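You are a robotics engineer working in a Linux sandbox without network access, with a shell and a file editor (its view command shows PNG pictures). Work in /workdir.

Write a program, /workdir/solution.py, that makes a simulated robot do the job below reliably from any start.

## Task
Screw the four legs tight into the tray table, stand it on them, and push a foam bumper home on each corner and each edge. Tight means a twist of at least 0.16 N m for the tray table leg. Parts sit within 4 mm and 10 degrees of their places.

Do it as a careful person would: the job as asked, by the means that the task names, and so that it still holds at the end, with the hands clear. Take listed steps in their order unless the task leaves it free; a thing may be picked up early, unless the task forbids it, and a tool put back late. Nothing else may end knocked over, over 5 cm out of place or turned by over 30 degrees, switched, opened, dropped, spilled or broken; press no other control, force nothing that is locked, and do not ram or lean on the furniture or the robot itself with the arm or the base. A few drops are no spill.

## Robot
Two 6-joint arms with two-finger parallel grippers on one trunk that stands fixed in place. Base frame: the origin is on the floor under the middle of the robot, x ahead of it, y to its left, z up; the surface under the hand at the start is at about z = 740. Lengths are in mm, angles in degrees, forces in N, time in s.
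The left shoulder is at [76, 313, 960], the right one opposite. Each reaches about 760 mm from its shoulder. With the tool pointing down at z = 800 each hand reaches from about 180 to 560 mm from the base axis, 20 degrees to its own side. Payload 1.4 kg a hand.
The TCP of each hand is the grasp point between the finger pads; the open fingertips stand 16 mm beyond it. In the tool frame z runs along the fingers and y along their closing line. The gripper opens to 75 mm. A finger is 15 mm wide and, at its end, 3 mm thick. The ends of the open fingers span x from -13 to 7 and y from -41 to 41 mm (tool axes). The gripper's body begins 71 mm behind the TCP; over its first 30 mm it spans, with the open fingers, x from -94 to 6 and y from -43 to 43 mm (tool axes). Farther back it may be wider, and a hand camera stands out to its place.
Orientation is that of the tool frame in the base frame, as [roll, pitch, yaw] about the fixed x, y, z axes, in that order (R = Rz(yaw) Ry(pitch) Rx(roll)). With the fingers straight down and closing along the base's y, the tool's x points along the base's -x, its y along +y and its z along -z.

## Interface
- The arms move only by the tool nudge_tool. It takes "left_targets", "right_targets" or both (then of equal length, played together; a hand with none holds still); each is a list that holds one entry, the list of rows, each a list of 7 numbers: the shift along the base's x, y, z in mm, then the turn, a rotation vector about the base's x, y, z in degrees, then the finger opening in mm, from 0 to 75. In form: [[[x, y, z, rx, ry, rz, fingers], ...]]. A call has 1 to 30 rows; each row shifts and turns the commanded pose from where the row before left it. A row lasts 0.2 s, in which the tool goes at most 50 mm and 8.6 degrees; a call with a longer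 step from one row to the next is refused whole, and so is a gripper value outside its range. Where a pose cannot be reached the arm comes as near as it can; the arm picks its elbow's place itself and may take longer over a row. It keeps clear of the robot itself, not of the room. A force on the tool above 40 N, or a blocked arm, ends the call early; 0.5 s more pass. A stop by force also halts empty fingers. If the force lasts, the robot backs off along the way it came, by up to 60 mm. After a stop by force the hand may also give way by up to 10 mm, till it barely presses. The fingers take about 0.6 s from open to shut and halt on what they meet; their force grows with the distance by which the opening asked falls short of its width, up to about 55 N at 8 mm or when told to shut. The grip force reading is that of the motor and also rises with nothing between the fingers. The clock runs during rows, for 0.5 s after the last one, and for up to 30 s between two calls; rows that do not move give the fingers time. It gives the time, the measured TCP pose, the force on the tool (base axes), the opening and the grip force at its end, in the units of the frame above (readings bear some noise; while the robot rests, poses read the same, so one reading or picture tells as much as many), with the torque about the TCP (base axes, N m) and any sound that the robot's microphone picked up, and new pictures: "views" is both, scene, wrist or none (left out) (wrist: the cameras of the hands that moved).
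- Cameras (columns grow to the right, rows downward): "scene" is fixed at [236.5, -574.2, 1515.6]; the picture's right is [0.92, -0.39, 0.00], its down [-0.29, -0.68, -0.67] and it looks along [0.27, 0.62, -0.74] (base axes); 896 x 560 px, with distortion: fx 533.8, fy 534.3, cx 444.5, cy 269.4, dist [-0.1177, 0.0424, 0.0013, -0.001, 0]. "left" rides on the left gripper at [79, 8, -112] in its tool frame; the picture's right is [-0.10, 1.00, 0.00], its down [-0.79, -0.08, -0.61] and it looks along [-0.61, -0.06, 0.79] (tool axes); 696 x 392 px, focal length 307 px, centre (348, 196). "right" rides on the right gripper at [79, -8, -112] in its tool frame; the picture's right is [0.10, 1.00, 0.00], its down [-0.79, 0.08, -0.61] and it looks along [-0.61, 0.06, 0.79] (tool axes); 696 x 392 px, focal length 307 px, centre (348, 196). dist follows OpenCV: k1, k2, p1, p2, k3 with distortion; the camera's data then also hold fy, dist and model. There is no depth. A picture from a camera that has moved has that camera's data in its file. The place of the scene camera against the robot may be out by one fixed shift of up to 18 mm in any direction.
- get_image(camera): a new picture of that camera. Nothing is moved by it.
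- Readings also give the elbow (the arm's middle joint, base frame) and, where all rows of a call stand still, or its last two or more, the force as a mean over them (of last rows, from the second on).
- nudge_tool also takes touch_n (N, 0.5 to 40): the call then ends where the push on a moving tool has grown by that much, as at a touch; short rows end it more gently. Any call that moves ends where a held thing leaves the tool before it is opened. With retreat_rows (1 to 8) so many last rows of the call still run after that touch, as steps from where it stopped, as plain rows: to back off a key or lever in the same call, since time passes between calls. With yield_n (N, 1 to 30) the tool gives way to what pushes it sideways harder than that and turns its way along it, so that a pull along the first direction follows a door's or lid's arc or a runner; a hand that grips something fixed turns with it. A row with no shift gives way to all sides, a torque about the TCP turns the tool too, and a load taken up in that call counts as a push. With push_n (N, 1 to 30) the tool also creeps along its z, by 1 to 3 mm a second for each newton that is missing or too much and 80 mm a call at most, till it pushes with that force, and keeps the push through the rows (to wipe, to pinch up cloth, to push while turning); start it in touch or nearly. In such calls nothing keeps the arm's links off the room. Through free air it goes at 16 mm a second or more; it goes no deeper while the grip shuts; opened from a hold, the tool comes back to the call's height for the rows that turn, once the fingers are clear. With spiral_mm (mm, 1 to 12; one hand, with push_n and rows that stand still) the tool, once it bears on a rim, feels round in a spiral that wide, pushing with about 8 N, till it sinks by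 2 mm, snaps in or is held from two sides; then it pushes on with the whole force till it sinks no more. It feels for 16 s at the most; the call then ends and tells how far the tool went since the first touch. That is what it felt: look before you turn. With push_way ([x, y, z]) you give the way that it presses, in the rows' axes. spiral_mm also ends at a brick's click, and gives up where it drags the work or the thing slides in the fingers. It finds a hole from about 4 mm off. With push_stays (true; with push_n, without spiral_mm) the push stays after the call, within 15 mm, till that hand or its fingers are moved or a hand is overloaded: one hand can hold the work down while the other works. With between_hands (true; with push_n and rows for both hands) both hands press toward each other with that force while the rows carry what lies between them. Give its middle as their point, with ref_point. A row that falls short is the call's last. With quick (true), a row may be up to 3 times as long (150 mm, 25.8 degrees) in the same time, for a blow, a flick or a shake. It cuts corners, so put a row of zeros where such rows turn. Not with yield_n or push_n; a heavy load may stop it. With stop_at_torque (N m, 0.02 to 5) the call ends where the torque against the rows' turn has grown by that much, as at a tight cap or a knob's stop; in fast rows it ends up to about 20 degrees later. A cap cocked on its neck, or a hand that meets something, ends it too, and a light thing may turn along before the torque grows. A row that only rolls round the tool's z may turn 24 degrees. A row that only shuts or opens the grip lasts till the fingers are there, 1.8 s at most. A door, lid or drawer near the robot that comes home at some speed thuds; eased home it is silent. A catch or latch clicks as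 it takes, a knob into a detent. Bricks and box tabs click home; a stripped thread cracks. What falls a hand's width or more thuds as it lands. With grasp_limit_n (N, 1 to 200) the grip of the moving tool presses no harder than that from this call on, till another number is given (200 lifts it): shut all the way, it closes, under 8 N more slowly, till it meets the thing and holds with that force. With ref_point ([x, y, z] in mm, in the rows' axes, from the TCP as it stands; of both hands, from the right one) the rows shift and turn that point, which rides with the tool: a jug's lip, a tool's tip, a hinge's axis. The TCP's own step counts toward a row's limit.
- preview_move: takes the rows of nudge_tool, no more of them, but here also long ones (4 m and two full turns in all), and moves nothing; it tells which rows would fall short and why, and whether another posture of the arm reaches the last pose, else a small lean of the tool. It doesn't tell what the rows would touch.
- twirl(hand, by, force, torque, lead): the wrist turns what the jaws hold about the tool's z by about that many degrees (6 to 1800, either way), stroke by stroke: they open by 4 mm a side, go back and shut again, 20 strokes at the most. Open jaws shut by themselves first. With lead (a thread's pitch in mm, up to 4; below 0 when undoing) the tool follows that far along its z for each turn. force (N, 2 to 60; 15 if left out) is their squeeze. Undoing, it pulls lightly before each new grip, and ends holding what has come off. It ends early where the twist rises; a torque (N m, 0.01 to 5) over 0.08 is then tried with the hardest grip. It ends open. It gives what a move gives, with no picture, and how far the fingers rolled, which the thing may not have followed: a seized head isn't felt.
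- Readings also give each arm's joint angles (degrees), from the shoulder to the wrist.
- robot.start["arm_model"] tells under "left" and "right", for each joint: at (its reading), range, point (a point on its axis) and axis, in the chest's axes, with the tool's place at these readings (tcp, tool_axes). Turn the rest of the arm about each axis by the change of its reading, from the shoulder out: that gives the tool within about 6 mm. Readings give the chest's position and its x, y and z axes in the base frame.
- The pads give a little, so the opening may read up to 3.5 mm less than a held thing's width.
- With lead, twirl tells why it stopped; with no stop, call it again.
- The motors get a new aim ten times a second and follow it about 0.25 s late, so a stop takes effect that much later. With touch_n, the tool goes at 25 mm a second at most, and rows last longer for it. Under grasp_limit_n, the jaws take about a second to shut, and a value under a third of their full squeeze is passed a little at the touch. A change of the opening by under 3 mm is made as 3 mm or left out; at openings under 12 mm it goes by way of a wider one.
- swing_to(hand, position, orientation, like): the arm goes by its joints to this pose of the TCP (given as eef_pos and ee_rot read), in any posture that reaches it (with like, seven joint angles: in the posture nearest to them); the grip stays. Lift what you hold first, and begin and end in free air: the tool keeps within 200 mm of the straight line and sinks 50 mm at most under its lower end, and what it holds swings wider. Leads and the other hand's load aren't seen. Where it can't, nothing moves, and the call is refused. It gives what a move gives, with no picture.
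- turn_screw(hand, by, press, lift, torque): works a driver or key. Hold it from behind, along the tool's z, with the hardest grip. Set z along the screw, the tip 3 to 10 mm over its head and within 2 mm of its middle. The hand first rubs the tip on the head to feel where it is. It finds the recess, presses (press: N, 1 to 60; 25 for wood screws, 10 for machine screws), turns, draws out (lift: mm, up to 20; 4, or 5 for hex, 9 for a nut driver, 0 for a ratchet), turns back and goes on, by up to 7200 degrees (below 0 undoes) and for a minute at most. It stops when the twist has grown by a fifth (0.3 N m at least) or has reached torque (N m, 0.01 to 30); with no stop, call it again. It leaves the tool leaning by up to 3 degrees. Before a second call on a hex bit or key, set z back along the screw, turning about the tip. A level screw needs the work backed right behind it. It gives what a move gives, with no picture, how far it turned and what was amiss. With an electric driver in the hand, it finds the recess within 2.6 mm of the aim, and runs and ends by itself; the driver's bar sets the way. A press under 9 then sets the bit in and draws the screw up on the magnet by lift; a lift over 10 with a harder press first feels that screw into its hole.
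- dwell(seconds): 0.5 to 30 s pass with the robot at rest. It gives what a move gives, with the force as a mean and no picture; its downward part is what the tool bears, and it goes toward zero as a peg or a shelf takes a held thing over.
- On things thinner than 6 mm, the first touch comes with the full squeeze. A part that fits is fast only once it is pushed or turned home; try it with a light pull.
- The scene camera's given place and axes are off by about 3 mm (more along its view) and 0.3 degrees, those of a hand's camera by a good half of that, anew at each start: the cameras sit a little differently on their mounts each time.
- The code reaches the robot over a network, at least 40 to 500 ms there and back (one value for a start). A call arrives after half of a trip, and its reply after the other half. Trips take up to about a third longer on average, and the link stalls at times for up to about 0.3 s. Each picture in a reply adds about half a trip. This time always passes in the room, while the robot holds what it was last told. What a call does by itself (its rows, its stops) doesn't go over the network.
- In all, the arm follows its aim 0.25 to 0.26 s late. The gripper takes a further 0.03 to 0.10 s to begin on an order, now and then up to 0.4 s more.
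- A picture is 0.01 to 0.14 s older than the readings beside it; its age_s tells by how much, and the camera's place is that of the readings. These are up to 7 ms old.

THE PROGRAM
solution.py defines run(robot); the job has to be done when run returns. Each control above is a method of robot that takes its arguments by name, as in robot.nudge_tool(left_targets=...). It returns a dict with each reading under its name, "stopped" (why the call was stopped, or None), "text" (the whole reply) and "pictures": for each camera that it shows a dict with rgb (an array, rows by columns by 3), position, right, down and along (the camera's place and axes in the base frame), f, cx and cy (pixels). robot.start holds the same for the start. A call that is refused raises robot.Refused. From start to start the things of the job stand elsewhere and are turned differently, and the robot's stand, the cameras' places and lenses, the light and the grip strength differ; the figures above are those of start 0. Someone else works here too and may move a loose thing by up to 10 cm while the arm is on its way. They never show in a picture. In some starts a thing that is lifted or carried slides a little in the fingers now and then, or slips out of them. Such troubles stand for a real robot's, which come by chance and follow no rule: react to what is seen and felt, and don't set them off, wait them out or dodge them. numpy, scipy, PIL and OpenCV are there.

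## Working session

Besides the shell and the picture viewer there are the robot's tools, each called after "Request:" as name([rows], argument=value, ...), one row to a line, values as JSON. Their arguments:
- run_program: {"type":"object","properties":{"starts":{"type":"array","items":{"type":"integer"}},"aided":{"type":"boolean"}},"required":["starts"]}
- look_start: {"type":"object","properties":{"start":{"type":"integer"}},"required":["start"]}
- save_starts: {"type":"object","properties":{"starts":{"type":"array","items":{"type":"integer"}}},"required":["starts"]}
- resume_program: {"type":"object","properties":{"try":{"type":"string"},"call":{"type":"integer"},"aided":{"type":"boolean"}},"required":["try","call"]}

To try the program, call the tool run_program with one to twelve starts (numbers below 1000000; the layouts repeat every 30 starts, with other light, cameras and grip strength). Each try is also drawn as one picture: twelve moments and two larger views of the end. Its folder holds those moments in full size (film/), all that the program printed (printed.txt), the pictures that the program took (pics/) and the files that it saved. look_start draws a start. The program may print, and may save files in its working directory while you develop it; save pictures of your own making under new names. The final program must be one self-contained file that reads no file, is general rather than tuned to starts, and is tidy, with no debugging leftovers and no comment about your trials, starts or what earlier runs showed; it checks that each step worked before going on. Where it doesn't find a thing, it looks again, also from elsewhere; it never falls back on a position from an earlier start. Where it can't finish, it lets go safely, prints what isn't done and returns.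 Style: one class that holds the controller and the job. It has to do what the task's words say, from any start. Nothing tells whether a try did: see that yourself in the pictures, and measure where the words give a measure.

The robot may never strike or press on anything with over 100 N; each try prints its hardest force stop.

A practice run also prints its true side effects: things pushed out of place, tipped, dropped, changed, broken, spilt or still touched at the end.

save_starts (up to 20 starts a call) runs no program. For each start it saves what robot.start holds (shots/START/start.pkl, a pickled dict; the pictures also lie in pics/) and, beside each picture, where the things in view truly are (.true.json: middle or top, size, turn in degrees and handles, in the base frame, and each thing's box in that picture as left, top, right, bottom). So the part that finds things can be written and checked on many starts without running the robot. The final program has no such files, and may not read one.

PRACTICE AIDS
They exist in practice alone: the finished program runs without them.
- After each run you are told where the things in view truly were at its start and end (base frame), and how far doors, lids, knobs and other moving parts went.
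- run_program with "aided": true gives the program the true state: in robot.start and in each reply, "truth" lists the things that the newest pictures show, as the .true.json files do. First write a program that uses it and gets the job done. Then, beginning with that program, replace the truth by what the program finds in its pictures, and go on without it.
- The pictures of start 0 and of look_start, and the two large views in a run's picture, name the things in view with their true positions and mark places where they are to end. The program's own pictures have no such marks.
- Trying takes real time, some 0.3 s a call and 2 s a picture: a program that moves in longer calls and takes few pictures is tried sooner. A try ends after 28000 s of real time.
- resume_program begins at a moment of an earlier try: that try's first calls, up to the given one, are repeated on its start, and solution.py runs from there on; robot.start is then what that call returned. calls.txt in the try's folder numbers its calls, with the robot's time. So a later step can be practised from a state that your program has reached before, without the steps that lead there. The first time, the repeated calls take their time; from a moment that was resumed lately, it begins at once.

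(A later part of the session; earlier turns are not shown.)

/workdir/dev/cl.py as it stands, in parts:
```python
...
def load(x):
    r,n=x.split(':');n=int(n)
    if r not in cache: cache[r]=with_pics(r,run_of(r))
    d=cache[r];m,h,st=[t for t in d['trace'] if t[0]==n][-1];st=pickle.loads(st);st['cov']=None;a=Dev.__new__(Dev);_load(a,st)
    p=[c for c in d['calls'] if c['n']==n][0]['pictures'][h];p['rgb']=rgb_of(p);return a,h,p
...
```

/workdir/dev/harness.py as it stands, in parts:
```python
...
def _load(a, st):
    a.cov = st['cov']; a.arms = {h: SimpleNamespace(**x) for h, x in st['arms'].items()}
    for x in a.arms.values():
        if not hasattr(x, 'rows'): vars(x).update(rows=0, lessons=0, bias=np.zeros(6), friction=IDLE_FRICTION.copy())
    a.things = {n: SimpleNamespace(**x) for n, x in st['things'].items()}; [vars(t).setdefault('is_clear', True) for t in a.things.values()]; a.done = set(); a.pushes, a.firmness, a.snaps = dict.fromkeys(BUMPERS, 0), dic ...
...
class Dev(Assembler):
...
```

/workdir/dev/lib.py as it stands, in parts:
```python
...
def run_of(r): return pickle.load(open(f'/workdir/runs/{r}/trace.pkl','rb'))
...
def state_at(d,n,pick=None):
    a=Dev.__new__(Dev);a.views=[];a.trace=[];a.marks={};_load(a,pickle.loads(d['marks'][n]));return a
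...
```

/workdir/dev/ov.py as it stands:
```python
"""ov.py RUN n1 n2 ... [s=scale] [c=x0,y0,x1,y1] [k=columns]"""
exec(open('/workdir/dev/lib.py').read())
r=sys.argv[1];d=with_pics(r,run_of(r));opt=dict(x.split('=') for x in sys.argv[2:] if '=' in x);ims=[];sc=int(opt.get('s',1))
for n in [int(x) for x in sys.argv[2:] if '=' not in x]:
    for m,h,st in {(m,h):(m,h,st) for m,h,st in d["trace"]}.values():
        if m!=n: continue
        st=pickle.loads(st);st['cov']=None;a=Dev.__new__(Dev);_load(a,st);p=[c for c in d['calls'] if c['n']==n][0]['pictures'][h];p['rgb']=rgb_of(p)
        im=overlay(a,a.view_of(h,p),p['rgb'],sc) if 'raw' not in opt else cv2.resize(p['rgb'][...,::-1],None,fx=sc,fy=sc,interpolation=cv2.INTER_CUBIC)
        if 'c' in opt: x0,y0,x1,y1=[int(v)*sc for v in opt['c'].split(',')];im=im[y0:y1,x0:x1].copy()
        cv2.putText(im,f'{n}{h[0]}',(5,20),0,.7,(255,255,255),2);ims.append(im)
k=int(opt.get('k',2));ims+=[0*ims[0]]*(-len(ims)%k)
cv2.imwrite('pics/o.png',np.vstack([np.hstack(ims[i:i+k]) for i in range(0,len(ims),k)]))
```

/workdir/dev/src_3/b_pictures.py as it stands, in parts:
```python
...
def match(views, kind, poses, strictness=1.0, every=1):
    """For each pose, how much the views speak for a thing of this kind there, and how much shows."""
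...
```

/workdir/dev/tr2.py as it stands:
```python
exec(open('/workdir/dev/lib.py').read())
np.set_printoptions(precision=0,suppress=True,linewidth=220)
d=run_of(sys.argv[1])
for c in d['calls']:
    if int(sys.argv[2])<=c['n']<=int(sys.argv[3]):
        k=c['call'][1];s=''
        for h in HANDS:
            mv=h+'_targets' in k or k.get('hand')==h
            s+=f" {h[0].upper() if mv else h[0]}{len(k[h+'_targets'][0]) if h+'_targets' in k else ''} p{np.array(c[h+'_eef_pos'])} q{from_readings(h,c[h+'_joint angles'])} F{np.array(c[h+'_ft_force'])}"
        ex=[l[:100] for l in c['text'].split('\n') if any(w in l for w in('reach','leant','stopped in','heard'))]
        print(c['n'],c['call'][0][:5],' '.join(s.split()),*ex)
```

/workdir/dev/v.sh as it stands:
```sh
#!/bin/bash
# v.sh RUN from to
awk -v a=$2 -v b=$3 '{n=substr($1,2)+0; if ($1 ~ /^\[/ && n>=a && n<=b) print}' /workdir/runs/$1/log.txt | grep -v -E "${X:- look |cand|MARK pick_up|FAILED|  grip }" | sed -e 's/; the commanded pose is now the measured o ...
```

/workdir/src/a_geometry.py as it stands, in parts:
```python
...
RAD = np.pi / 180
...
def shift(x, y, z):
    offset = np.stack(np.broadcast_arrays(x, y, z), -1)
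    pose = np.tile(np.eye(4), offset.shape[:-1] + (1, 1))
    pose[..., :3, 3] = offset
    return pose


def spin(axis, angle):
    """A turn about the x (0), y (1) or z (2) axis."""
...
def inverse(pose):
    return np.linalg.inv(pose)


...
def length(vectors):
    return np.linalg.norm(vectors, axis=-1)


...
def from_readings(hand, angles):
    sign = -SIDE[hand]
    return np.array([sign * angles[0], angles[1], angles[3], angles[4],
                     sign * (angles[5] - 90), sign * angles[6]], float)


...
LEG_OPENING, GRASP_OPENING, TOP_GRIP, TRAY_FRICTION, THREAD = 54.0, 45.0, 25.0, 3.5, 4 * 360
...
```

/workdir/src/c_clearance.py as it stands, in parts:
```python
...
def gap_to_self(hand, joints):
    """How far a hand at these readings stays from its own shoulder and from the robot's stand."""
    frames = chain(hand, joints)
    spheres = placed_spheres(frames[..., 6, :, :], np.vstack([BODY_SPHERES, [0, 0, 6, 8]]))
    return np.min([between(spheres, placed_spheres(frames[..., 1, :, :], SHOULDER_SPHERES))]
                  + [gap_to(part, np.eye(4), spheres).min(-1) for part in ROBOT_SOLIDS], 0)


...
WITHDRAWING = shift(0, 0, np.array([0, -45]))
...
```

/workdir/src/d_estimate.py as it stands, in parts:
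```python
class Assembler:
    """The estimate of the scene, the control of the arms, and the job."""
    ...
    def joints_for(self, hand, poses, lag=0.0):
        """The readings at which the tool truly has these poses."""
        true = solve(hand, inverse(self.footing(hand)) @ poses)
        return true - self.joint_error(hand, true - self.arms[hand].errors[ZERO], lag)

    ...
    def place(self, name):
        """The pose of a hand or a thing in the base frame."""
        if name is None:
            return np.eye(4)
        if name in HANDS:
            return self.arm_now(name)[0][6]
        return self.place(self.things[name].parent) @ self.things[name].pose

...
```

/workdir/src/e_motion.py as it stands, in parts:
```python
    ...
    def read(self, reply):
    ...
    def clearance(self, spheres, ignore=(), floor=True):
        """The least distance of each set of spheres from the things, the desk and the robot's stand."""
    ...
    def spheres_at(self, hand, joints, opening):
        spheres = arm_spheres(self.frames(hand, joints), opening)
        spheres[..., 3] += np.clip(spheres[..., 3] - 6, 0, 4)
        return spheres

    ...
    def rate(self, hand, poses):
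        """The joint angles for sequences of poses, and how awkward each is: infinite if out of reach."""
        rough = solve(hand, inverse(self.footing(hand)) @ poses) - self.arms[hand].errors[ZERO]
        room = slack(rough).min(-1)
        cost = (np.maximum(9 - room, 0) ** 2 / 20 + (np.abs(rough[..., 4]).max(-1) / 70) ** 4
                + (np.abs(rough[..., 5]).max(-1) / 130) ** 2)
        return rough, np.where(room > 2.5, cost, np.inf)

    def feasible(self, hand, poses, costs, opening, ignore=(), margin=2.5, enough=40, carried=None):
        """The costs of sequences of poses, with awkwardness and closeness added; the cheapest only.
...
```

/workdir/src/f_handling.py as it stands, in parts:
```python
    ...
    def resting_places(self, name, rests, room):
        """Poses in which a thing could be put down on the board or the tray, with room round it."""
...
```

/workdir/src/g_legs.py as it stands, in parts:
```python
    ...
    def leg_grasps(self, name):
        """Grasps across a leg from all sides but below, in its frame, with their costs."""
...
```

View /workdir/pics/o.png

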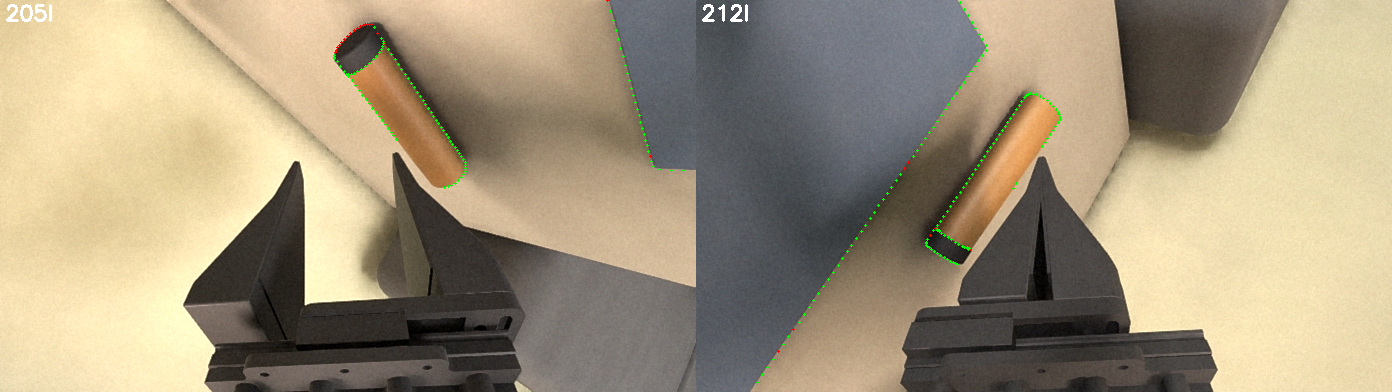

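```bash
cd /workdir && X='cand|twist|bore' dev/v.sh 054_start0 222 250 | head -30; python3 - <<'EOF'
import pickle
d=pickle.load(open('/workdir/runs/054_start0/trace.pkl','rb'))
for c in d['calls']:
    if 204<=c['n']<=245:
        T=[(t['centre'],t['yaw']) for t in c.get('truth') or [] if 'leg' in t['name'] and t['centre'][0]>600] if c['pictures'] else ''
        print(c['n'],c['time'],c['left_eef_pos'],T)
EOF
grep -n "rake" runs/053_start0/log.txt | head
```

```text
[222 657] look left innov 0.7 0.25 
[222 657] search leg 2 True [653.1 426.8 758.4] [-0. -1. 0.] -2.0
[224 661] look left innov 1.4 0.29 
[224 661] MARK stand_up leg 2 left
[224 661] plan leg 2 None
[224 661] plan leg 2 None
[224 661] MARK rake leg 2
[226 666] look left innov 1.6 0.28 bod:313/0.39/0.38
[231 680] look left innov 0.9 0.18 le2:636/0.04/0.03!
[233 684] look left innov 0.4 0.07 
[233 684] MARK find leg 2
[235 688] look left innov 0.9 0.16 bod:498/0.79/0.59
[235 688] search leg 2 True [965.4 393.6 755.8] [-0. -1. -0.] -3.0
[237 692] look left innov 1.4 0.28 
[237 692] MARK stand_up leg 2 left
[237 692] plan leg 2 None
[237 692] plan leg 2 None
[237 692] MARK rake leg 2
[237 692] MISHAP no loose leg is within reach ['next_step', 'next_leg_step']
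[237 692] MARK let_go 
[242 699] look left innov 0.5 0.23 
[242 699] MARK stand_up leg 2 left
[242 699] plan leg 2 None
[242 699] plan leg 2 None
[242 699] MARK rake leg 2
[242 699] MISHAP no loose leg is within reach ['next_step', 'next_leg_step']
[242 699] MARK let_go 
[246 704] look left innov 1.3 0.16 bod:199/0.67/0.22
[246 704] MARK stand_up leg 2 left
[246 704] plan leg 2 None
204 604.1 [701.6, 377.9, 837.8] 
205 605.0 [703.5, 377.9, 840.5] [([754.0, 419.0, 756.0], -5.0)]
206 611.2 [795.7, 414.3, 811.9] 
207 612.0 [795.9, 414.2, 812.0] [([754.0, 419.0, 756.0], -5.0)]
208 618.3 [752.2, 419.1, 781.0] 
209 624.5 [658.9, 427.1, 803.9] 
210 625.5 [659.0, 426.2, 803.0] 
211 628.8 [634.9, 414.8, 830.9] 
212 629.6 [634.9, 414.8, 830.8] [([698.0, 423.0, 756.0], 176.0)]
213 635.6 [736.0, 420.3, 798.4] 
214 636.5 [736.0, 420.4, 798.5] [([698.0, 423.0, 756.0], 176.0)]
215 641.6 [691.8, 423.6, 776.9] 
216 646.8 [605.1, 429.1, 805.9] 
217 648.9 [681.9, 401.3, 837.8] 
218 649.7 [681.9, 401.3, 837.8] [([660.0, 425.0, 756.0], -1.0)]
219 652.0 [687.6, 376.7, 828.1] 
220 652.8 [687.8, 376.7, 828.3] [([660.0, 425.0, 756.0], -1.0)]
221 655.8 [562.7, 369.9, 1046.6] 
222 656.6 [562.7, 370.0, 1046.7] [([660.0, 425.0, 756.0], -1.0)]
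223 660.0 [574.0, 384.4, 799.2] 
224 660.8 [574.0, 384.3, 799.1] [([660.0, 425.0, 756.0], -1.0)]
225 664.8 [698.3, 422.0, 802.6] 
226 665.6 [698.3, 422.0, 802.6] [([660.0, 425.0, 756.0], -1.0)]
227 670.1 [651.7, 424.6, 780.2] 
228 674.8 [566.7, 427.8, 808.0] 
229 675.7 [566.6, 427.4, 807.0] 
230 679.1 [635.3, 350.3, 814.7] 
231 679.9 [635.2, 350.2, 814.6] [([973.0, 387.0, 755.0], -8.0)]
232 682.9 [544.6, 432.6, 823.5] 
233 683.7 [544.5, 432.6, 823.4] [([973.0, 387.0, 755.0], -8.0)]
234 687.5 [608.6, 532.0, 955.4] 
235 688.3 [608.6, 532.1, 955.4] [([973.0, 387.0, 755.0], -8.0)]
236 691.4 [768.1, 425.7, 926.6] 
237 692.2 [768.2, 425.7, 926.7] [([973.0, 387.0, 755.0], -8.0)]
238 693.4 [768.5, 426.6, 928.2] 
239 694.2 [768.5, 426.6, 928.2] 
240 695.9 [768.5, 426.6, 928.1] 
241 698.3 [727.4, 409.0, 842.2] 
242 699.1 [727.5, 408.9, 842.2] [([973.0, 387.0, 755.0], -8.0)]
243 700.3 [727.7, 409.8, 843.0] 
244 701.2 [727.7, 409.8, 843.1] 
245 703.6 [720.5, 466.1, 788.3] 
250:[249 709] MARK rake leg 2
```

```bash
cd /workdir && X='cand|twist|bore' dev/v.sh 053_start0 245 275 | head -20; cat > dev/x.py <<'EOF'
exec(open('/workdir/dev/lib.py').read())
VERB=True
d=run_of('054_start0')
for m in (212,224):
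    a=state_at(d,m);name='leg 2';print(a.place(name)[:3,3])
    grasps,costs=a.leg_grasps(name);P=(a.place(name)@grasps)[:,None]@WITHDRAWING
    r=a.rate('left',P)[1];print(len(grasps),np.isfinite(r).sum())
    f=a.feasible('left',P,costs,GRASP_OPENING,[name],1.5,250);print(np.isfinite(f).sum())
    ok=np.isfinite(r);print(np.percentile(P[ok,0,2,1],[0,50,100]),np.percentile(P[ok,0,2,2],[0,50,100]))
    J=a.joints_for('left',P[ok]);S=a.spheres_at('left',J,GRASP_OPENING)
    print(np.sort(a.clearance(S,[name]).min(-1))[::-1][:10],np.sort(gap_to_self('left',J).min(-1))[::-1][:5])
    print(len(a.resting_places(name,spin(2,np.arange(0,360,15))@shift(0,0,15)@spin(1,90.9),14)))
EOF
python3 dev/x.py; grep -n "^LOWEST\|^HIGHEST\|GRASP_OPENING =\|^WITHDRAWING\|LEG_OPENING =" src/*.py
```

```text
[249 709] look left innov 0.6 0.05 let:163/0.20/0.07
[249 709] MARK stand_up leg 2 left
[249 709] plan leg 2 None
[249 709] plan leg 2 None
[249 709] MARK rake leg 2
[251 715] look left innov 1.8 0.3 
[255 731] look left innov 1.4 0.26 
[255 731] MARK stand_up leg 2 left
[255 731] plan leg 2 left 6.4 slant 69 at [-4.7 9.6 22.4] to [361.6 11.1 824. ] [0. 0. 1.]
[255 731] MARK pick_up left leg 2 30
[257 736] look left innov 2.0 0.37 
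[259 741] grip left 0 -> 28.2 54.7
[260 743] MARK set_down left
[263 754] look left innov 1.9 0.29 le2:209/1.00/1.00 le2(([0.6, 0.7, 1.1]), -100.0, 1)
[265 758] MARK set_on_stud left leg 2 1
[265 758] MARK pick_up left leg 2 29
[268 765] look left innov 0.6 0.15 lo1:175/0.89/0.51
[270 769] grip left 0 -> 28.1 55.3
[273 776] look left innov 1.0 0.12 le2:244/0.82/0.81 le2(([-0.8, -1. , 2.5]), -25.0, 0)
[693.  425.8 755.5]
3158 1
1
[0.4 0.4 0.4] [-0.9 -0.9 -0.9]
[2.6] [296.6]
2079
[653.2 426.8 758.3]
4522 784
0
[-0.6 -0.3  0.6] [-1.  -0.9 -0.6]
[-2.4 -2.4 -2.6 -2.7 -2.8 -2.8 -3.  -3.  -3.  -3. ] [303.3 303.  302.9 302.7 302.7]
2091
src/a_geometry.py:109:LOWEST = np.array([-146, -86, 25, -87.5, -84, -117.0])
src/a_geometry.py:110:HIGHEST = np.array([146, 116, 173, 87.5, 84, 117.0])
src/c_clearance.py:178:WITHDRAWING = shift(0, 0, np.array([0, -45]))
```

```bash
cd /workdir && cat > dev/slip.py <<'EOF'
import pickle,sys,glob,numpy as np
for r in sorted(sum((glob.glob(f'/workdir/runs/{x}_*') for x in sys.argv[1:]),[])):
    try: d=pickle.load(open(r+'/trace.pkl','rb'))
    except Exception: continue
    C=d['calls'];log=open(r+'/log.txt').read().split('\n')
    for i,c in enumerate(C):
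        if c.get('stopped') and 'left the tool' in c['stopped']:
            h='left' if '(left' in c['stopped'] else 'right'
            j=max(k for k in range(i) if 'grasp_limit_n' in C[k]['call'][1])
            m=[l for l in log if 'MARK pick_up' in l or 'MARK tip' in l or 'MARK drag' in l];m=[l for l in m if int(l[1:].split()[0])<c['n']][-1]
            print(r.split('/')[-1],c['n'],h,m.split('MARK')[1][:34],'|',c['stopped'][11:17],'gripped',C[j]['n'],C[j]['call'][1]['grasp_limit_n'],'dt',round(c['time']-C[j]['time'],1),'w',[C[k][h+'_grip_width'] for k in range(j,i+1)][-4:],'z',C[j][h+'_eef_pos'][2],c[h+'_eef_pos'],'thud' in c['text'])
EOF
python3 dev/slip.py 053 054 052 051 050
```

```text
053_start12 145 left  pick_up left leg 2 30 | row 6  gripped 143 200 dt 4.1 w [30.0, 30.0, 0.0] z 776.7 [467.9, 152.6, 804.0] False
053_start12 171 left  pick_up left leg 2 30 | row 6  gripped 170 200 dt 1.7 w [30.4, 0.0] z 777.3 [483.7, 119.2, 817.5] False
053_start2 122 left  pick_up left leg 2 30 | row 5  gripped 121 200 dt 1.4 w [30.0, 0.0] z 767.0 [356.1, 388.4, 803.7] False
053_start3 277 right  tip_onto_edge  | row 8  gripped 276 200 dt 2.9 w [29.2, 0.0] z 842.7 [479.1, -168.7, 912.0] False
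054_start12 231 left  pick_up left leg 3 30 | row 14 gripped 229 200 dt 5.4 w [29.2, 29.2, 0.0] z 783.0 [590.7, 288.5, 837.0] True
054_start16 278 left  pick_up left leg 3 30 | row 1  gripped 275 200 dt 6.1 w [30.0, 30.0, 31.3, 0.0] z 775.0 [414.6, 199.3, 817.1] False
054_start16 312 left  pick_up left leg 3 30 | row 6  gripped 311 200 dt 1.5 w [28.9, 0.0] z 783.3 [392.6, 90.4, 820.9] False
054_start2 490 right  pick_up right long bumper 2 12 | row 8  gripped 440 45 dt 138.7 w [14.4, 14.4, 14.4, 0.0] z 906.5 [318.4, -254.5, 961.0] False
054_start3 23 left  pick_up left leg 4 30 | row 6  gripped 22 200 dt 2.6 w [29.2, 0.0] z 769.4 [589.3, 174.2, 798.0] False
054_start3 242 left  pick_up left leg 3 30 | row 5  gripped 239 200 dt 6.3 w [28.1, 28.1, 28.1, 0.0] z 765.8 [472.0, 307.9, 836.3] False
054_start8 99 left  pick_up left leg 4 30 | row 7  gripped 97 200 dt 4.1 w [28.9, 28.9, 0.0] z 771.7 [376.3, 93.5, 879.9] False
054_start8 118 left  pick_up left leg 4 30 | row 6  gripped 117 200 dt 1.7 w [29.4, 0.0] z 772.3 [389.7, 83.3, 807.6] False
054_start8 270 left  pick_up left leg 1 30 | row 9  gripped 268 200 dt 4.4 w [29.4, 29.4, 0.0] z 759.5 [465.3, 397.8, 819.7] False
054_start9 177 left  pick_up left leg 3 30 | row 6  gripped 176 200 dt 2.1 w [28.5, 0.0] z 779.3 [615.8, 154.4, 804.1] False
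054_start9 307 left  pick_up left leg 3 30 | row 22 gripped 304 200 dt 8.7 w [28.5, 28.5, 28.5, 0.0] z 776.6 [505.5, 334.2, 954.4] False
```

```bash
cd /workdir && cat > dev/legstat.py <<'EOF'
exec(open('/workdir/dev/lib.py').read())
import re
rows=[]
for r in sorted(sum((glob.glob(f'/workdir/runs/{x}_*') for x in sys.argv[1:]),[])):
    r=os.path.basename(r)
    try: d=run_of(r)
    except Exception: continue
    log=open(f'/workdir/runs/{r}/log.txt').read().split('\n');C={c['n']:c for c in d['calls']}
    for i,l in enumerate(log):
        m=re.match(r'\[(\d+) \d+\] MARK pick_up (\w+) (leg \d) 30',l)
        if not m: continue
        n,h,name=int(m[1]),m[2],m[3]
        g=[k for k in range(n+1,n+10) if k in C and 'grasp_limit_n' in C[k]['call'][1]]
        if not g: continue
        g=g[0];tr=[t for t in d['trace'] if n<t[0]<g and t[1]==h]
        if not tr: continue
        st=pickle.loads(tr[-1][2]);st['cov']=np.eye(200);a=Dev.__new__(Dev);_load(a,st);a.cov=np.eye(200)
        a.read=Assembler.read.__get__(a);a.snaps=0
        arm=a.arms[h];q=from_readings(h,C[g-1][h+'_joint angles']);arm.joints=q;arm.placed=None;arm.lag=np.zeros(6)
        H=a.place(h);G=inverse(H)@a.place(name);ax=G[:3,2];p=G[:3,3]-ax*(G[:3,3]@ax)
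        end=[k for k in range(g+1,g+14) if k in C and (C[k][h+'_grip_width']>36 or C[k][h+'_grip_width']<3)]
        slip=bool(end) and C[end[0]][h+'_grip_width']<3
        # leg axis where it passes the pad: z at x=-3
        zc=G[2,3]+(-3-G[0,3])*ax[2]/ax[0] if abs(ax[0])>.1 else np.nan
        rows.append((slip,r,n,round(length(p),1),round(zc,1),round(np.arccos(abs(ax[2]))/RAD),round(abs(G[:3,3]@ax)),round(abs(H[2,1]),2),round(np.arcsin(abs(ax[1]))/RAD,1),round(p[1],1),C[g][h+'_grip_width'],C[g][h+'_finger_force']))
print('slip run n off zc slant along tilt skew y w F',len(rows))
for x in rows:
    if x[0]: print(*x)
ok=np.array([x[3:] for x in rows if not x[0]],float);print(np.nanpercentile(ok,[0,10,50,90,100],axis=0))
A=np.array([(x[0],)+x[3:] for x in rows],float)
for lo,hi in ((0,3),(3,5),(5,7),(7,9),(9,11),(11,30)):
    k=(A[:,1]>=lo)&(A[:,1]<hi);print(lo,hi,k.sum(),A[k,0].sum())
import collections
print(collections.Counter((x[1],x[0]) for x in rows if x[1] in {y[1] for y in rows if y[0]}))
EOF
python3 dev/legstat.py 054 053 052 051 050 04? 03? 02? 2>&1 | tail -50
```

```text
slip run n off zc slant along tilt skew y w F 136
True 053_start12 138 4.9 4.4 83 9 0.15 0.2 -1.2 30.0 52.9
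True 053_start12 165 1.3 1.1 87 21 0.06 0.1 -0.9 30.4 52.2
True 053_start2 117 1.7 5.3 46 7 0.0 0.1 0.2 30.0 57.4
True 054_start12 225 11.3 11.0 86 0 0.39 0.1 1.4 29.2 53.1
True 054_start16 271 1.3 3.2 53 15 0.01 0.1 1.1 30.0 57.2
True 054_start16 306 10.3 15.2 53 20 0.24 0.2 0.4 28.9 56.6
True 054_start3 18 3.0 7.1 44 9 0.16 0.1 1.0 29.2 54.2
True 054_start3 235 0.7 4.2 43 37 0.09 0.1 0.1 28.1 54.4
True 054_start8 91 2.4 6.4 45 16 0.01 0.1 -0.3 28.9 53.8
True 054_start8 112 4.3 10.7 38 11 0.03 0.2 -0.2 29.4 53.1
True 054_start8 264 5.0 9.8 43 11 0.0 0.1 2.1 29.4 52.6
True 054_start9 172 7.7 8.7 76 18 0.18 0.2 0.1 28.5 57.0
True 054_start9 300 10.2 9.6 76 46 0.39 0.3 -2.2 28.5 56.7
[[  0.7  -5.7  40.    0.    0.    0.  -18.6  27.8  50.6]
 [  2.1   1.3  45.    4.    0.    0.   -2.   28.3  52.5]
 [  4.6   6.6  57.   16.    0.1   0.2   0.1  29.3  54.2]
 [ 10.1  10.8  87.   32.8   0.3   0.4   2.1  30.4  57.2]
 [ 24.4  17.   89.   59.    0.5   1.3   9.8  30.8  58.3]]
0 3 28 5.0
3 5 46 3.0
5 7 22 1.0
7 9 18 1.0
9 11 10 2.0
11 30 12 1.0
Counter({('053_start12', False): 13, ('054_start16', False): 9, ('054_start8', False): 6, ('053_start2', False): 5, ('054_start12', False): 5, ('054_start9', False): 5, ('054_start3', False): 4, ('054_start8', True): 3, ('053_start12', True): 2, ('054_start16', True): 2, ('054_start3', True): 2, ('054_start9', True): 2, ('053_start2', True): 1, ('054_start12', True): 1})
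```

```bash
cd /workdir && python3 - <<'EOF'
import pickle,numpy as np
for r,ns in (('054_start3',(23,242)),('054_start8',(99,118,270)),('054_start16',(278,312)),('054_start9',(177,307))):
    d=pickle.load(open(f'/workdir/runs/{r}/trace.pkl','rb'));C={c['n']:c for c in d['calls']}
    for n in ns:
        c=C[n];rows=np.array(c['call'][1]['left_targets'][0]);print(r,n,len(rows),'rows; steps',np.linalg.norm(rows[:,:3],axis=1).round().astype(int).tolist()[:24],'F',C[n-1]['left_ft_force'],C[n-1]['left_finger_force'])
        print('    ',c['text'].split('\n')[0][:200], [l for l in c['text'].split('\n') if ':' not in l or 'heard' in l])
        b=[k for k in range(n-1,n-12,-1) if C[k]['pictures']][0];a=[k for k in range(n,n+14) if C[k]['pictures']][:2]
        p=np.array(c['left_eef_pos'])
        for k in [b]+a:
            T=sorted([t for t in C[k]['truth'] if 'leg' in t['name']],key=lambda t:np.linalg.norm((p-t['centre'])[:2]))
            print('     ',k,[(t['centre'],t['yaw'],t['tilt']) for t in T[:2]])
EOF
```

```text
054_start3 23 6 rows; steps [39, 12, 13, 7, 2, 0] F [-2.2, 0.4, 2.5] 54.2
     time: 82.0 []
      20 [([589.0, 165.0, 761.0], 168.0, 91), ([658.0, 226.0, 756.0], 86.0, 91)]
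      29 [([622.0, 159.0, 762.0], -8.0, 91), ([662.0, 226.0, 756.0], -1.0, 91)]
      31 [([622.0, 159.0, 762.0], -8.0, 91), ([662.0, 226.0, 756.0], -1.0, 91)]
054_start3 242 27 rows; steps [16, 26, 17, 17, 26, 26, 26, 26, 26, 26, 26, 26, 26, 26, 26, 26, 26, 25, 25, 25, 25, 24, 23, 35] F [-0.8, 1.0, -2.2] 54.1
     time: 659.0 []
      237 [([517.0, 315.0, 761.0], -137.0, 91), ([307.0, 63.0, 825.0], 168.0, 0)]
      248 [([485.0, 315.0, 761.0], -136.0, 92), ([307.0, 63.0, 825.0], 168.0, 0)]
      250 [([485.0, 315.0, 761.0], -136.0, 92), ([307.0, 63.0, 825.0], 168.0, 0)]
054_start8 99 27 rows; steps [17, 18, 25, 28, 18, 27, 14, 13, 12, 12, 11, 10, 10, 9, 9, 9, 8, 8, 8, 7, 7, 7, 9, 41] F [0.3, -0.1, -3.0] 52.3
     time: 295.1 []
      95 [([412.0, 47.0, 774.0], 59.0, 91), ([236.0, -48.0, 825.0], -67.0, 0)]
      106 [([402.0, 70.0, 774.0], -122.0, 91), ([236.0, -48.0, 825.0], -67.0, 0)]
      108 [([402.0, 70.0, 774.0], -122.0, 91), ([236.0, -48.0, 825.0], -67.0, 0)]
054_start8 118 7 rows; steps [12, 7, 11, 11, 8, 2, 0] F [-2.1, -0.5, 1.0] 53.1
     time: 333.5 []
      115 [([402.0, 70.0, 774.0], -122.0, 91), ([236.0, -48.0, 825.0], -67.0, 0)]
      124 [([380.0, 55.0, 774.0], 55.0, 91), ([236.0, -48.0, 825.0], -67.0, 0)]
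      126 [([380.0, 55.0, 774.0], 55.0, 91), ([236.0, -48.0, 825.0], -67.0, 0)]
054_start8 270 30 rows; steps [18, 25, 10, 10, 7, 7, 6, 6, 6, 6, 6, 6, 6, 6, 6, 6, 6, 6, 6, 6, 5, 5, 5, 5] F [0.7, -0.8, -3.2] 52.6
     time: 771.9 []
      266 [([518.0, 384.0, 761.0], -55.0, 90), ([391.0, 210.0, 825.0], -117.0, 0)]
      276 [([481.0, 399.0, 762.0], -147.0, 91), ([391.0, 210.0, 825.0], -117.0, 0)]
      278 [([481.0, 399.0, 762.0], -147.0, 91), ([391.0, 210.0, 825.0], -117.0, 0)]
054_start16 278 17 rows; steps [8, 7, 6, 6, 6, 6, 6, 6, 6, 7, 7, 7, 12, 41, 11, 3, 0] F [-2.6, -0.5, 0.4] 0.0
     time: 766.9 []
      273 [([464.0, 139.0, 761.0], -135.0, 91), ([428.0, 29.0, 825.0], 72.0, 0)]
      284 [([417.0, 100.0, 762.0], 99.0, 91), ([428.0, 29.0, 825.0], 72.0, 0)]
      286 [([417.0, 100.0, 762.0], 99.0, 91), ([428.0, 29.0, 825.0], 72.0, 0)]
054_start16 312 7 rows; steps [17, 8, 11, 11, 8, 2, 0] F [-1.9, 0.2, 1.8] 56.6
     time: 850.1 []
      309 [([417.0, 100.0, 762.0], 99.0, 91), ([428.0, 29.0, 825.0], 72.0, 0)]
      318 [([409.0, 100.0, 762.0], 99.0, 91), ([428.0, 29.0, 825.0], 72.0, 0)]
      320 [([409.0, 100.0, 762.0], 99.0, 91), ([428.0, 29.0, 825.0], 72.0, 0)]
054_start9 177 6 rows; steps [34, 13, 22, 8, 3, 0] F [-4.0, 1.4, 0.5] 57.0
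     time: 517.7 []
      174 [([614.0, 139.0, 762.0], 160.0, 91), ([711.0, 46.0, 756.0], 168.0, 91)]
      183 [([700.0, 129.0, 756.0], 162.0, 91), ([711.0, 45.0, 756.0], 168.0, 91)]
      185 [([700.0, 129.0, 756.0], 162.0, 91), ([711.0, 45.0, 756.0], 168.0, 91)]
054_start9 307 28 rows; steps [32, 35, 11, 11, 17, 17, 17, 17, 17, 17, 17, 17, 17, 17, 17, 17, 17, 17, 17, 17, 17, 17, 17, 33] F [-0.1, 0.6, -0.6] 57.1
     time: 901.7 []
      302 [([659.0, 54.0, 756.0], -6.0, 91), ([132.0, 129.0, 61.0], 61.0, 91)]
      313 [([501.0, 209.0, 762.0], -22.0, 91), ([132.0, 129.0, 61.0], 61.0, 91)]
      315 [([501.0, 209.0, 762.0], -22.0, 91), ([132.0, 129.0, 61.0], 61.0, 91)]
```

```bash
cd /workdir && n=$(grep -m1 "MARK tip_onto_feet" runs/054_start2/log.txt | sed 's/\[//' | cut -d' ' -f1); X='look|cand|grip|FAILED|pick_up|settle|  off|MARK entry|entered|miss' W=170 dev/v.sh 054_start2 425 500
```

```text
[428 1196] fitting 1 [471.8 -10.5] long bumper 2 right 3.2 at [2.2 4. 6.8] [ 0.4 0. -0.9] q [ 33. 51. 50. 59. -13. -40.] hold [356. 12. 902.]
[428 1196] MARK fit_bumper 
[448 1252] MARK push_home long bumper 2
[448 1252] pushing long bumper 2 1 right 2.5 at [-37.7 -21.5 -5.8] [ 0.3 -0.1 -1. ] slant 0.0 q [25. 49. 58. 57. -9. 27.] hold [357. 10. 904.]
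[449 1260] SOUND heard: pop
[450 1261] rim [(0, -1515), (0, -1335), (0, -1387)] [ -3.8 -33.8 0. -0. -0. -19.9] ('true', ([-50.1, -58.8, 7. ]), 79, 87, [366.0, 1.0], -93.0)
[454 1271] rim [(0, -739), (0, -989), (0, -1010), (0, -1007), (0, -833), (0, -961), (0, -1025), (0, -722), (0, -913)] [ 0. -16. 0. -0. 0. -8.1] ('true', ([ 65.7, -0.8, 10
[457 1280] rim [(0, -1591), (0, -1533), (0, -1533), (0, -1518), (0, -1552), (0, -1480), (0, -1515), (0, -1602), (0, -1451)] [ -0. -16. -0. -0. 0. 8.1] ('true', ([-22.8, 5
[457 1280] MISHAP the long bumper 2 has come off the rim ['next_step', 'next_bumper_step', 'push_home', 'find_on_rim']
[457 1280] MARK let_go 
[460 1288] MARK find long bumper 1
[464 1300] MISHAP the tray is not where it was ['next_step', 'find']
[464 1300] MARK let_go 
[466 1303] MARK find tray
[469 1311] search tray False
[471 1319] search tray False
[473 1324] search tray False
[475 1330] search tray False
[477 1336] search tray False
[479 1341] search tray True [356.3 5.4 863.8] [ 1. -0.1 -0.3] -93.0
[481 1347] MARK find long bumper 1
[483 1352] search long bumper 1 True [287.7 -1.4 763.6] [0.1 0. 1. ] -95.0
[485 1358] MARK find long bumper 2
[487 1362] search long bumper 2 True [210.4 -53.3 763.8] [ 0. -0. 1.] -70.0
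[490 1370] STOPPED stopped in row 8 (right hand): the held thing left the tool
[492 1371] MARK let_go 
[494 1373] MARK find long bumper 1
[496 1378] search long bumper 1 True [288.1 1.8 766.8] [-0. -0. 1.] -96.0
```

```bash
cd /workdir && X='cand|FAILED|pick_up|settle' W=210 dev/v.sh 054_start2 432 450; python3 dev/tr2.py 054_start2 444 450 | cut -c1-230; python3 - <<'EOF'
from PIL import Image
import glob
print(sorted(glob.glob('/workdir/runs/054_start2/film/*')))
EOF
python3 dev/ov.py 054_start2 445 450 s=1 k=2
```

```text
[433 1208] grip right 0 -> 21.6 9.8
[438 1226] look right innov 0.8 0.11 lo2:491/1.00/1.00 lo2(([ 1.1, -0.7, -2.7]), 89.0, 81)
[438 1226] look left innov 1.0 0.22 try:220/0.75/0.50 lo2:59/1.00/1.00 lo2(([ 0.6, -2.7, -2. ]), 89.0, 81)
[438 1226] off [ -2. -35.4 35.4 -9.7 -0.8 -0. ] ('true', ([ -0.4, -36. , 36. ]), 0, 81, [358.0, -11.0], -91.0) 21.6
[440 1231] grip right 0 -> 29.0 42.9
[441 1232] look right innov 0.2 0.03 lo2:457/1.00/1.00 lo2(([ 0.4, -3. , -0.5]), 89.0, 82)
[441 1232] look left innov 0.4 0.09 lo2:92/0.74/0.61 lo2(([-0.1, -1.2, -1.4]), 89.0, 82)
[441 1232] off [ -0.7 -34.8 9.1 -12.1 0.3 -0.3] ('true', ([ 1.5, -35. , 9. ]), 0, 82, [358.0, -11.0], -91.0) 29.0
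[441 1232] MARK entry
[443 1243] entered right p [502.3 -7.1 889.5] q [ 32. 58.8 35.4 69.4 -14.2 -39.9] lag [-2. -0.9 0.6 8.6 2.6 -0.2] F [6.5, 9.7, 2.4] [-0.15, -0.19, -0.04] w 29.0
[444 1244] look right innov 0.7 0.1 lo2:497/1.00/1.00 lo2(([ 0.7, -2.7, 0.3]), 75.0, 92)
[444 1244] look left innov 0.4 0.13 try:169/0.82/0.55 lo2:83/0.92/0.70 co1:233/0.62/0.37 lo2(([ 0.6, -2.7, -0.4]), 75.0, 92)
[444 1244] off [ -2.8 -34.1 -0.5 -3. 0.2 -13.7] ('true', ([ -0.5, -32.9, -1. ]), -14, 92, [358.0, -11.0], -91.0) 29.0
[444 1244] miss [ 1.5 -5.6 -1.7]
[445 1247] entered right p [504.3 -5.7 890.5] q [ 32.4 63.6 26.1 75. -15. -39.3] lag [ 0.6 0.8 2.1 7.5 -5.1 6.6] F [4.6, -0.6, 1.5] [-0.35, -0.92, 0.5] w 29.2
[446 1248] look right innov 1.5 0.38 lo2:509/1.00/1.00 lo2(([ 1. , -1.9, -0.3]), 74.0, 92)
[446 1248] look left innov 0.2 0.07 lo2:83/0.92/0.70 lo2(([ 0.8, -2.2, -1.1]), 74.0, 92)
[446 1248] off [ -3.8 -33.8 -1.2 -2.5 0.3 -13.9] ('true', ([ -1.5, -32.9, -1. ]), -15, 92, [358.0, -11.0], -91.0) 29.2
[446 1248] miss [ 0.6 -5. -2.1]
[448 1252] MARK push_home long bumper 2
[448 1252] pushing long bumper 2 1 right 2.5 at [-37.7 -21.5 -5.8] [ 0.3 -0.1 -1. ] slant 0.0 q [25. 49. 58. 57. -9. 27.] hold [357. 10. 904.]
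[449 1260] SOUND heard: pop
[450 1261] rim [(0, -1515), (0, -1335), (0, -1387)] [ -3.8 -33.8 0. -0. -0. -19.9] ('true', ([-50.1, -58.8, 7. ]), 79, 87, [366.0, 1.0], -93.0)
444 nudge L1 p[353. 8. 902.] q[-50. 6. 129. 9. 1. 96.] F[-0. -0. 14.] R1 p[503. -8. 897.] q[ 32. 59. 35. 69. -14. -40.] F[6. 8. 1.]
445 nudge l p[353. 9. 902.] q[-50. 6. 129. 9. 1. 96.] F[-1. 2. 16.] R10 p[500. -1. 896.] q[ 32. 64. 26. 75. -15. -39.] F[ 5. -1. 2.]
446 nudge L1 p[353. 9. 902.] q[-50. 6. 129. 9. 1. 96.] F[-2. 2. 16.] R1 p[500. -1. 896.] q[ 32. 64. 26. 75. -15. -39.] F[ 5. -1. 2.]
447 nudge l p[353. 9. 902.] q[-50. 6. 129. 9. 1. 96.] F[-1. 0. 15.] R5 p[504. -2. 897.] q[ 32. 62. 29. 73. -14. -39.] F[-4. -3. -2.]
448 nudge l p[353. 8. 902.] q[-50. 6. 129. 9. 1. 96.] F[-1. -0. 15.] R7 p[496. -22. 902.] q[ 31. 64. 24. 80. -16. -41.] F[ 2. 3. -0.]
449 nudge l p[298. 53. 833.] q[-51. 10. 132. 20. 5. 95.] F[-1. 0. 0.] R29 p[524. -56. 917.] q[23. 53. 42. 66. -6. 39.] F[-1. -1. 0.] heard: pop
450 nudge l p[298. 53. 833.] q[-51. 10. 132. 20. 5. 95.] F[-2. -1. 0.] R1 p[524. -57. 917.] q[23. 53. 42. 66. -6. 39.] F[-1. -0. -0.]
['/workdir/runs/054_start2/film/00_0s.png', '/workdir/runs/054_start2/film/01_64s.png', '/workdir/runs/054_start2/film/02_114s.png', '/workdir/runs/054_start2/film/03_166s.png', '/workdir/runs/054_start2/film/04_235s.png', '/workdir/runs/054_start2/film/05_332s.png', '/workdir/runs/054_start2/film/06_513s.png', '/workdir/runs/054_start2/film/07_706s.png', '/workdir/runs/054_start2/film/08_880s.png', '/workdir/runs/054_start2/film/09_1034s.png', '/workdir/runs/054_start2/film/10_1278s.png', '/workdir/runs/054_start2/film/11_1477s.png']
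```

View /workdir/pics/o.png

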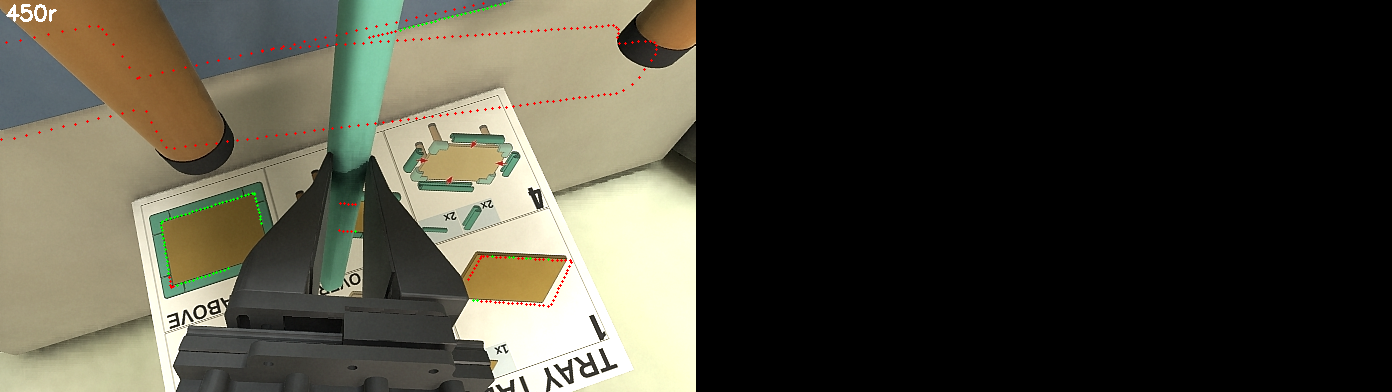

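```bash
cd /workdir && X='cand|FAILED|pick_up|settle|look|grip|MARK entry|entered' W=180 dev/v.sh 054_start4 425 530 | head -48; python3 dev/ov.py 054_start4 $(grep -B3 -m2 " miss " runs/054_start4/log.txt | grep "look" | tail -1 | sed 's/\[//' | cut -d' ' -f1) >/dev/null
```

```text
[434 1276] off [ -4.3 -35.7 41.9 -9.8 3.7 -0.9] ('true', ([ -5.5, -35.2, 42. ]), -2, 98, [341.0, 135.0], -84.0) 20.3
[437 1282] off [ -1.3 -32.8 10.6 -12. -0.8 -0.1] ('true', ([ -3. , -32.5, 9. ]), 0, 97, [341.0, 135.0], -84.0) 29.1
[440 1294] off [ -7.6 -44.4 -1. -3.8 -0.4 -12.9] ('true', ([ -8.2, -44. , -2. ]), -13, 89, [341.0, 135.0], -84.0) 29.1
[440 1294] miss [ -4. -17.4 -3.9]
[444 1305] off [ 0.8 -34.2 5.1 -8.8 -0.1 -0. ] ('true', ([ -0.1, -33.8, 4. ]), 0, 94, [341.0, 135.0], -84.0) 29.1
[447 1318] off [ -8.1 -45.7 -0.9 -3.5 -0.2 -13.5] ('true', ([ -5.5, -45.1, -2. ]), -13, 88, [341.0, 135.0], -85.0) 29.1
[447 1318] miss [ -4. -17.5 -3.2]
[451 1329] off [ 0.2 -34.6 4.7 -8.3 -0.2 -0.2] ('true', ([ -1.2, -33.7, 4. ]), -1, 93, [341.0, 135.0], -84.0) 29.1
[454 1341] off [ -8. -45.6 -1. -3.8 0.2 -13.4] ('true', ([ -6.5, -45. , -2. ]), -13, 89, [341.0, 136.0], -85.0) 29.1
[454 1341] miss [ -4. -17.5 -2.7]
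[455 1345] MISHAP the long bumper 1 didn't go onto the rim ['next_step', 'next_bumper_step', 'fit_bumper']
[455 1345] MARK let_go 
[459 1350] MARK set_down left
[464 1366] fitting 1 [457.1 146.4] long bumper 1 left 3.3 at [6.8 4. 6.7] [-0.3 0. -1. ] q [-20. 41. 67. 69. 14. 80.] hold [363. 44. 904.]
[464 1366] MARK fit_bumper 
[474 1393] off [ -1.5 -37. 41.5 -9. -0.6 -0.2] ('true', ([ -0.9, -37.5, 40. ]), 0, 99, [341.0, 136.0], -85.0) 20.1
[477 1400] off [ 0.4 -32.6 8.5 -9.7 -0.2 -0.4] ('true', ([ 0.5, -32.6, 6. ]), 0, 99, [341.0, 136.0], -85.0) 28.9
[480 1412] off [-11.2 -42.8 -1.2 -6.3 -0.7 -10.7] ('true', ([ -6.4, -44. , -3. ]), -12, 93, [341.0, 136.0], -85.0) 29.1
[480 1412] miss [ -9.3 -19.8 -5.9]
[484 1422] off [ 3.7 -35.6 3.7 -8.5 0.7 -2.5] ('true', ([ 5.2, -35. , 2. ]), -2, 95, [341.0, 136.0], -85.0) 29.1
[487 1434] off [ -8.4 -44.8 -2.2 -3.5 0.7 -13.1] ('true', ([ -6.5, -45. , -3. ]), -13, 90, [341.0, 136.0], -85.0) 29.1
[487 1434] miss [ -4.5 -17.4 -2.9]
[491 1445] off [ 2.7 -35. 4.1 -8.6 -0.3 -0.2] ('true', ([ 3.4, -33.8, 2. ]), 0, 95, [342.0, 136.0], -85.0) 29.1
[494 1457] off [-10.7 -42.5 -0.1 -3.6 -0.1 -12.1] ('true', ([ -6.4, -44. , -2. ]), -13, 90, [342.0, 136.0], -85.0) 28.9
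[494 1457] miss [ -7.7 -16.8 -2.3]
[495 1461] MISHAP the long bumper 1 didn't go onto the rim ['next_step', 'next_bumper_step', 'fit_bumper']
[495 1461] MARK let_go 
[499 1467] MARK set_down left
[504 1484] fitting 1 [457.5 145.3] long bumper 1 left 3.3 at [6.8 4. 6.7] [-0.3 0. -1. ] q [-20. 41. 67. 69. 15. 81.] hold [373. 25. 903.]
[504 1484] MARK fit_bumper 
[514 1514] off [ -2.9 -37.1 37.9 -10. -0.2 -0.8] ('true', ([ 0.1, -36.6, 40. ]), -1, 99, [342.0, 136.0], -85.0) 20.3
[517 1520] off [ 3.1 -32.5 10.6 -11.9 0.5 -0.4] ('true', ([ 2.6, -31.8, 9. ]), 0, 97, [342.0, 136.0], -85.0) 29.1
[520 1532] off [ -6. -44.6 -0.8 -3.1 -0.8 -12.7] ('true', ([ -6.3, -43. , -2. ]), -12, 89, [342.0, 136.0], -85.0) 29.1
[520 1532] miss [ -2.5 -17.9 -4. ]
[524 1544] off [ 1.6 -35.1 4.4 -8.6 -0.5 -0.1] ('true', ([ 0.4, -33.6, 3. ]), 0, 94, [342.0, 136.0], -85.0) 29.1
[527 1556] off [ -7.2 -45.8 -1. -3.4 0.3 -13.5] ('true', ([ -6.4, -44. , -2. ]), -13, 89, [342.0, 136.0], -85.0) 29.1
[527 1556] miss [ -3.1 -17.7 -2.4]
```

```bash
cd /workdir && python3 dev/ov.py 054_start4 437 440 s=1 k=2; grep -n "def entries" -B2 -A75 src/c_clearance.py | head -130; python3 dev/tr2.py 054_start4 437 441 | cut -c1-200; grep -E "^\[(439|440) .*entered" runs/054_start4/log.txt
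```

```text
437 nudge L1 p[484. 151. 901.] q[-22. 34. 79. 55. 6. 64.] F[-2. 0. -0.] R1 p[362. 33. 908.] q[ 43. 15. 113. 8. -13. 3.] F[-2. -3. 16.]
438 nudge L22 p[498. 155. 895.] q[-20. 39. 70. 64. 10. 80.] F[3. 0. 2.] r p[362. 33. 908.] q[ 43. 15. 113. 8. -13. 3.] F[-2. -3. 16.]
439 nudge L24 p[495. 143. 890.] q[-21. 47. 59. 73. 12. 78.] F[-0. 7. -1.] r p[362. 33. 908.] q[ 43. 15. 113. 8. -13. 3.] F[-2. -4. 16.]
440 nudge L1 p[495. 142. 890.] q[-21. 47. 58. 73. 12. 78.] F[ 0. 8. -2.] R1 p[362. 33. 908.] q[ 43. 15. 113. 8. -13. 3.] F[-3. -4. 17.]
441 nudge L11 p[518. 148. 890.] q[-20. 53. 46. 78. 11. 79.] F[-4. 1. -1.] r p[362. 33. 908.] q[ 43. 15. 113. 8. -13. 3.] F[-1. -3. 15.]
[439 1294] entered left p [497.1 147.4 888.7] q [-20.8  46.5  58.7  73.   12.   78. ] lag [-2.6  1.  -1.   2.4  8.3  0.5] F [-0.1, 7.3, -1.1] [0.08, -0.06, 0.22] w 29.1
```

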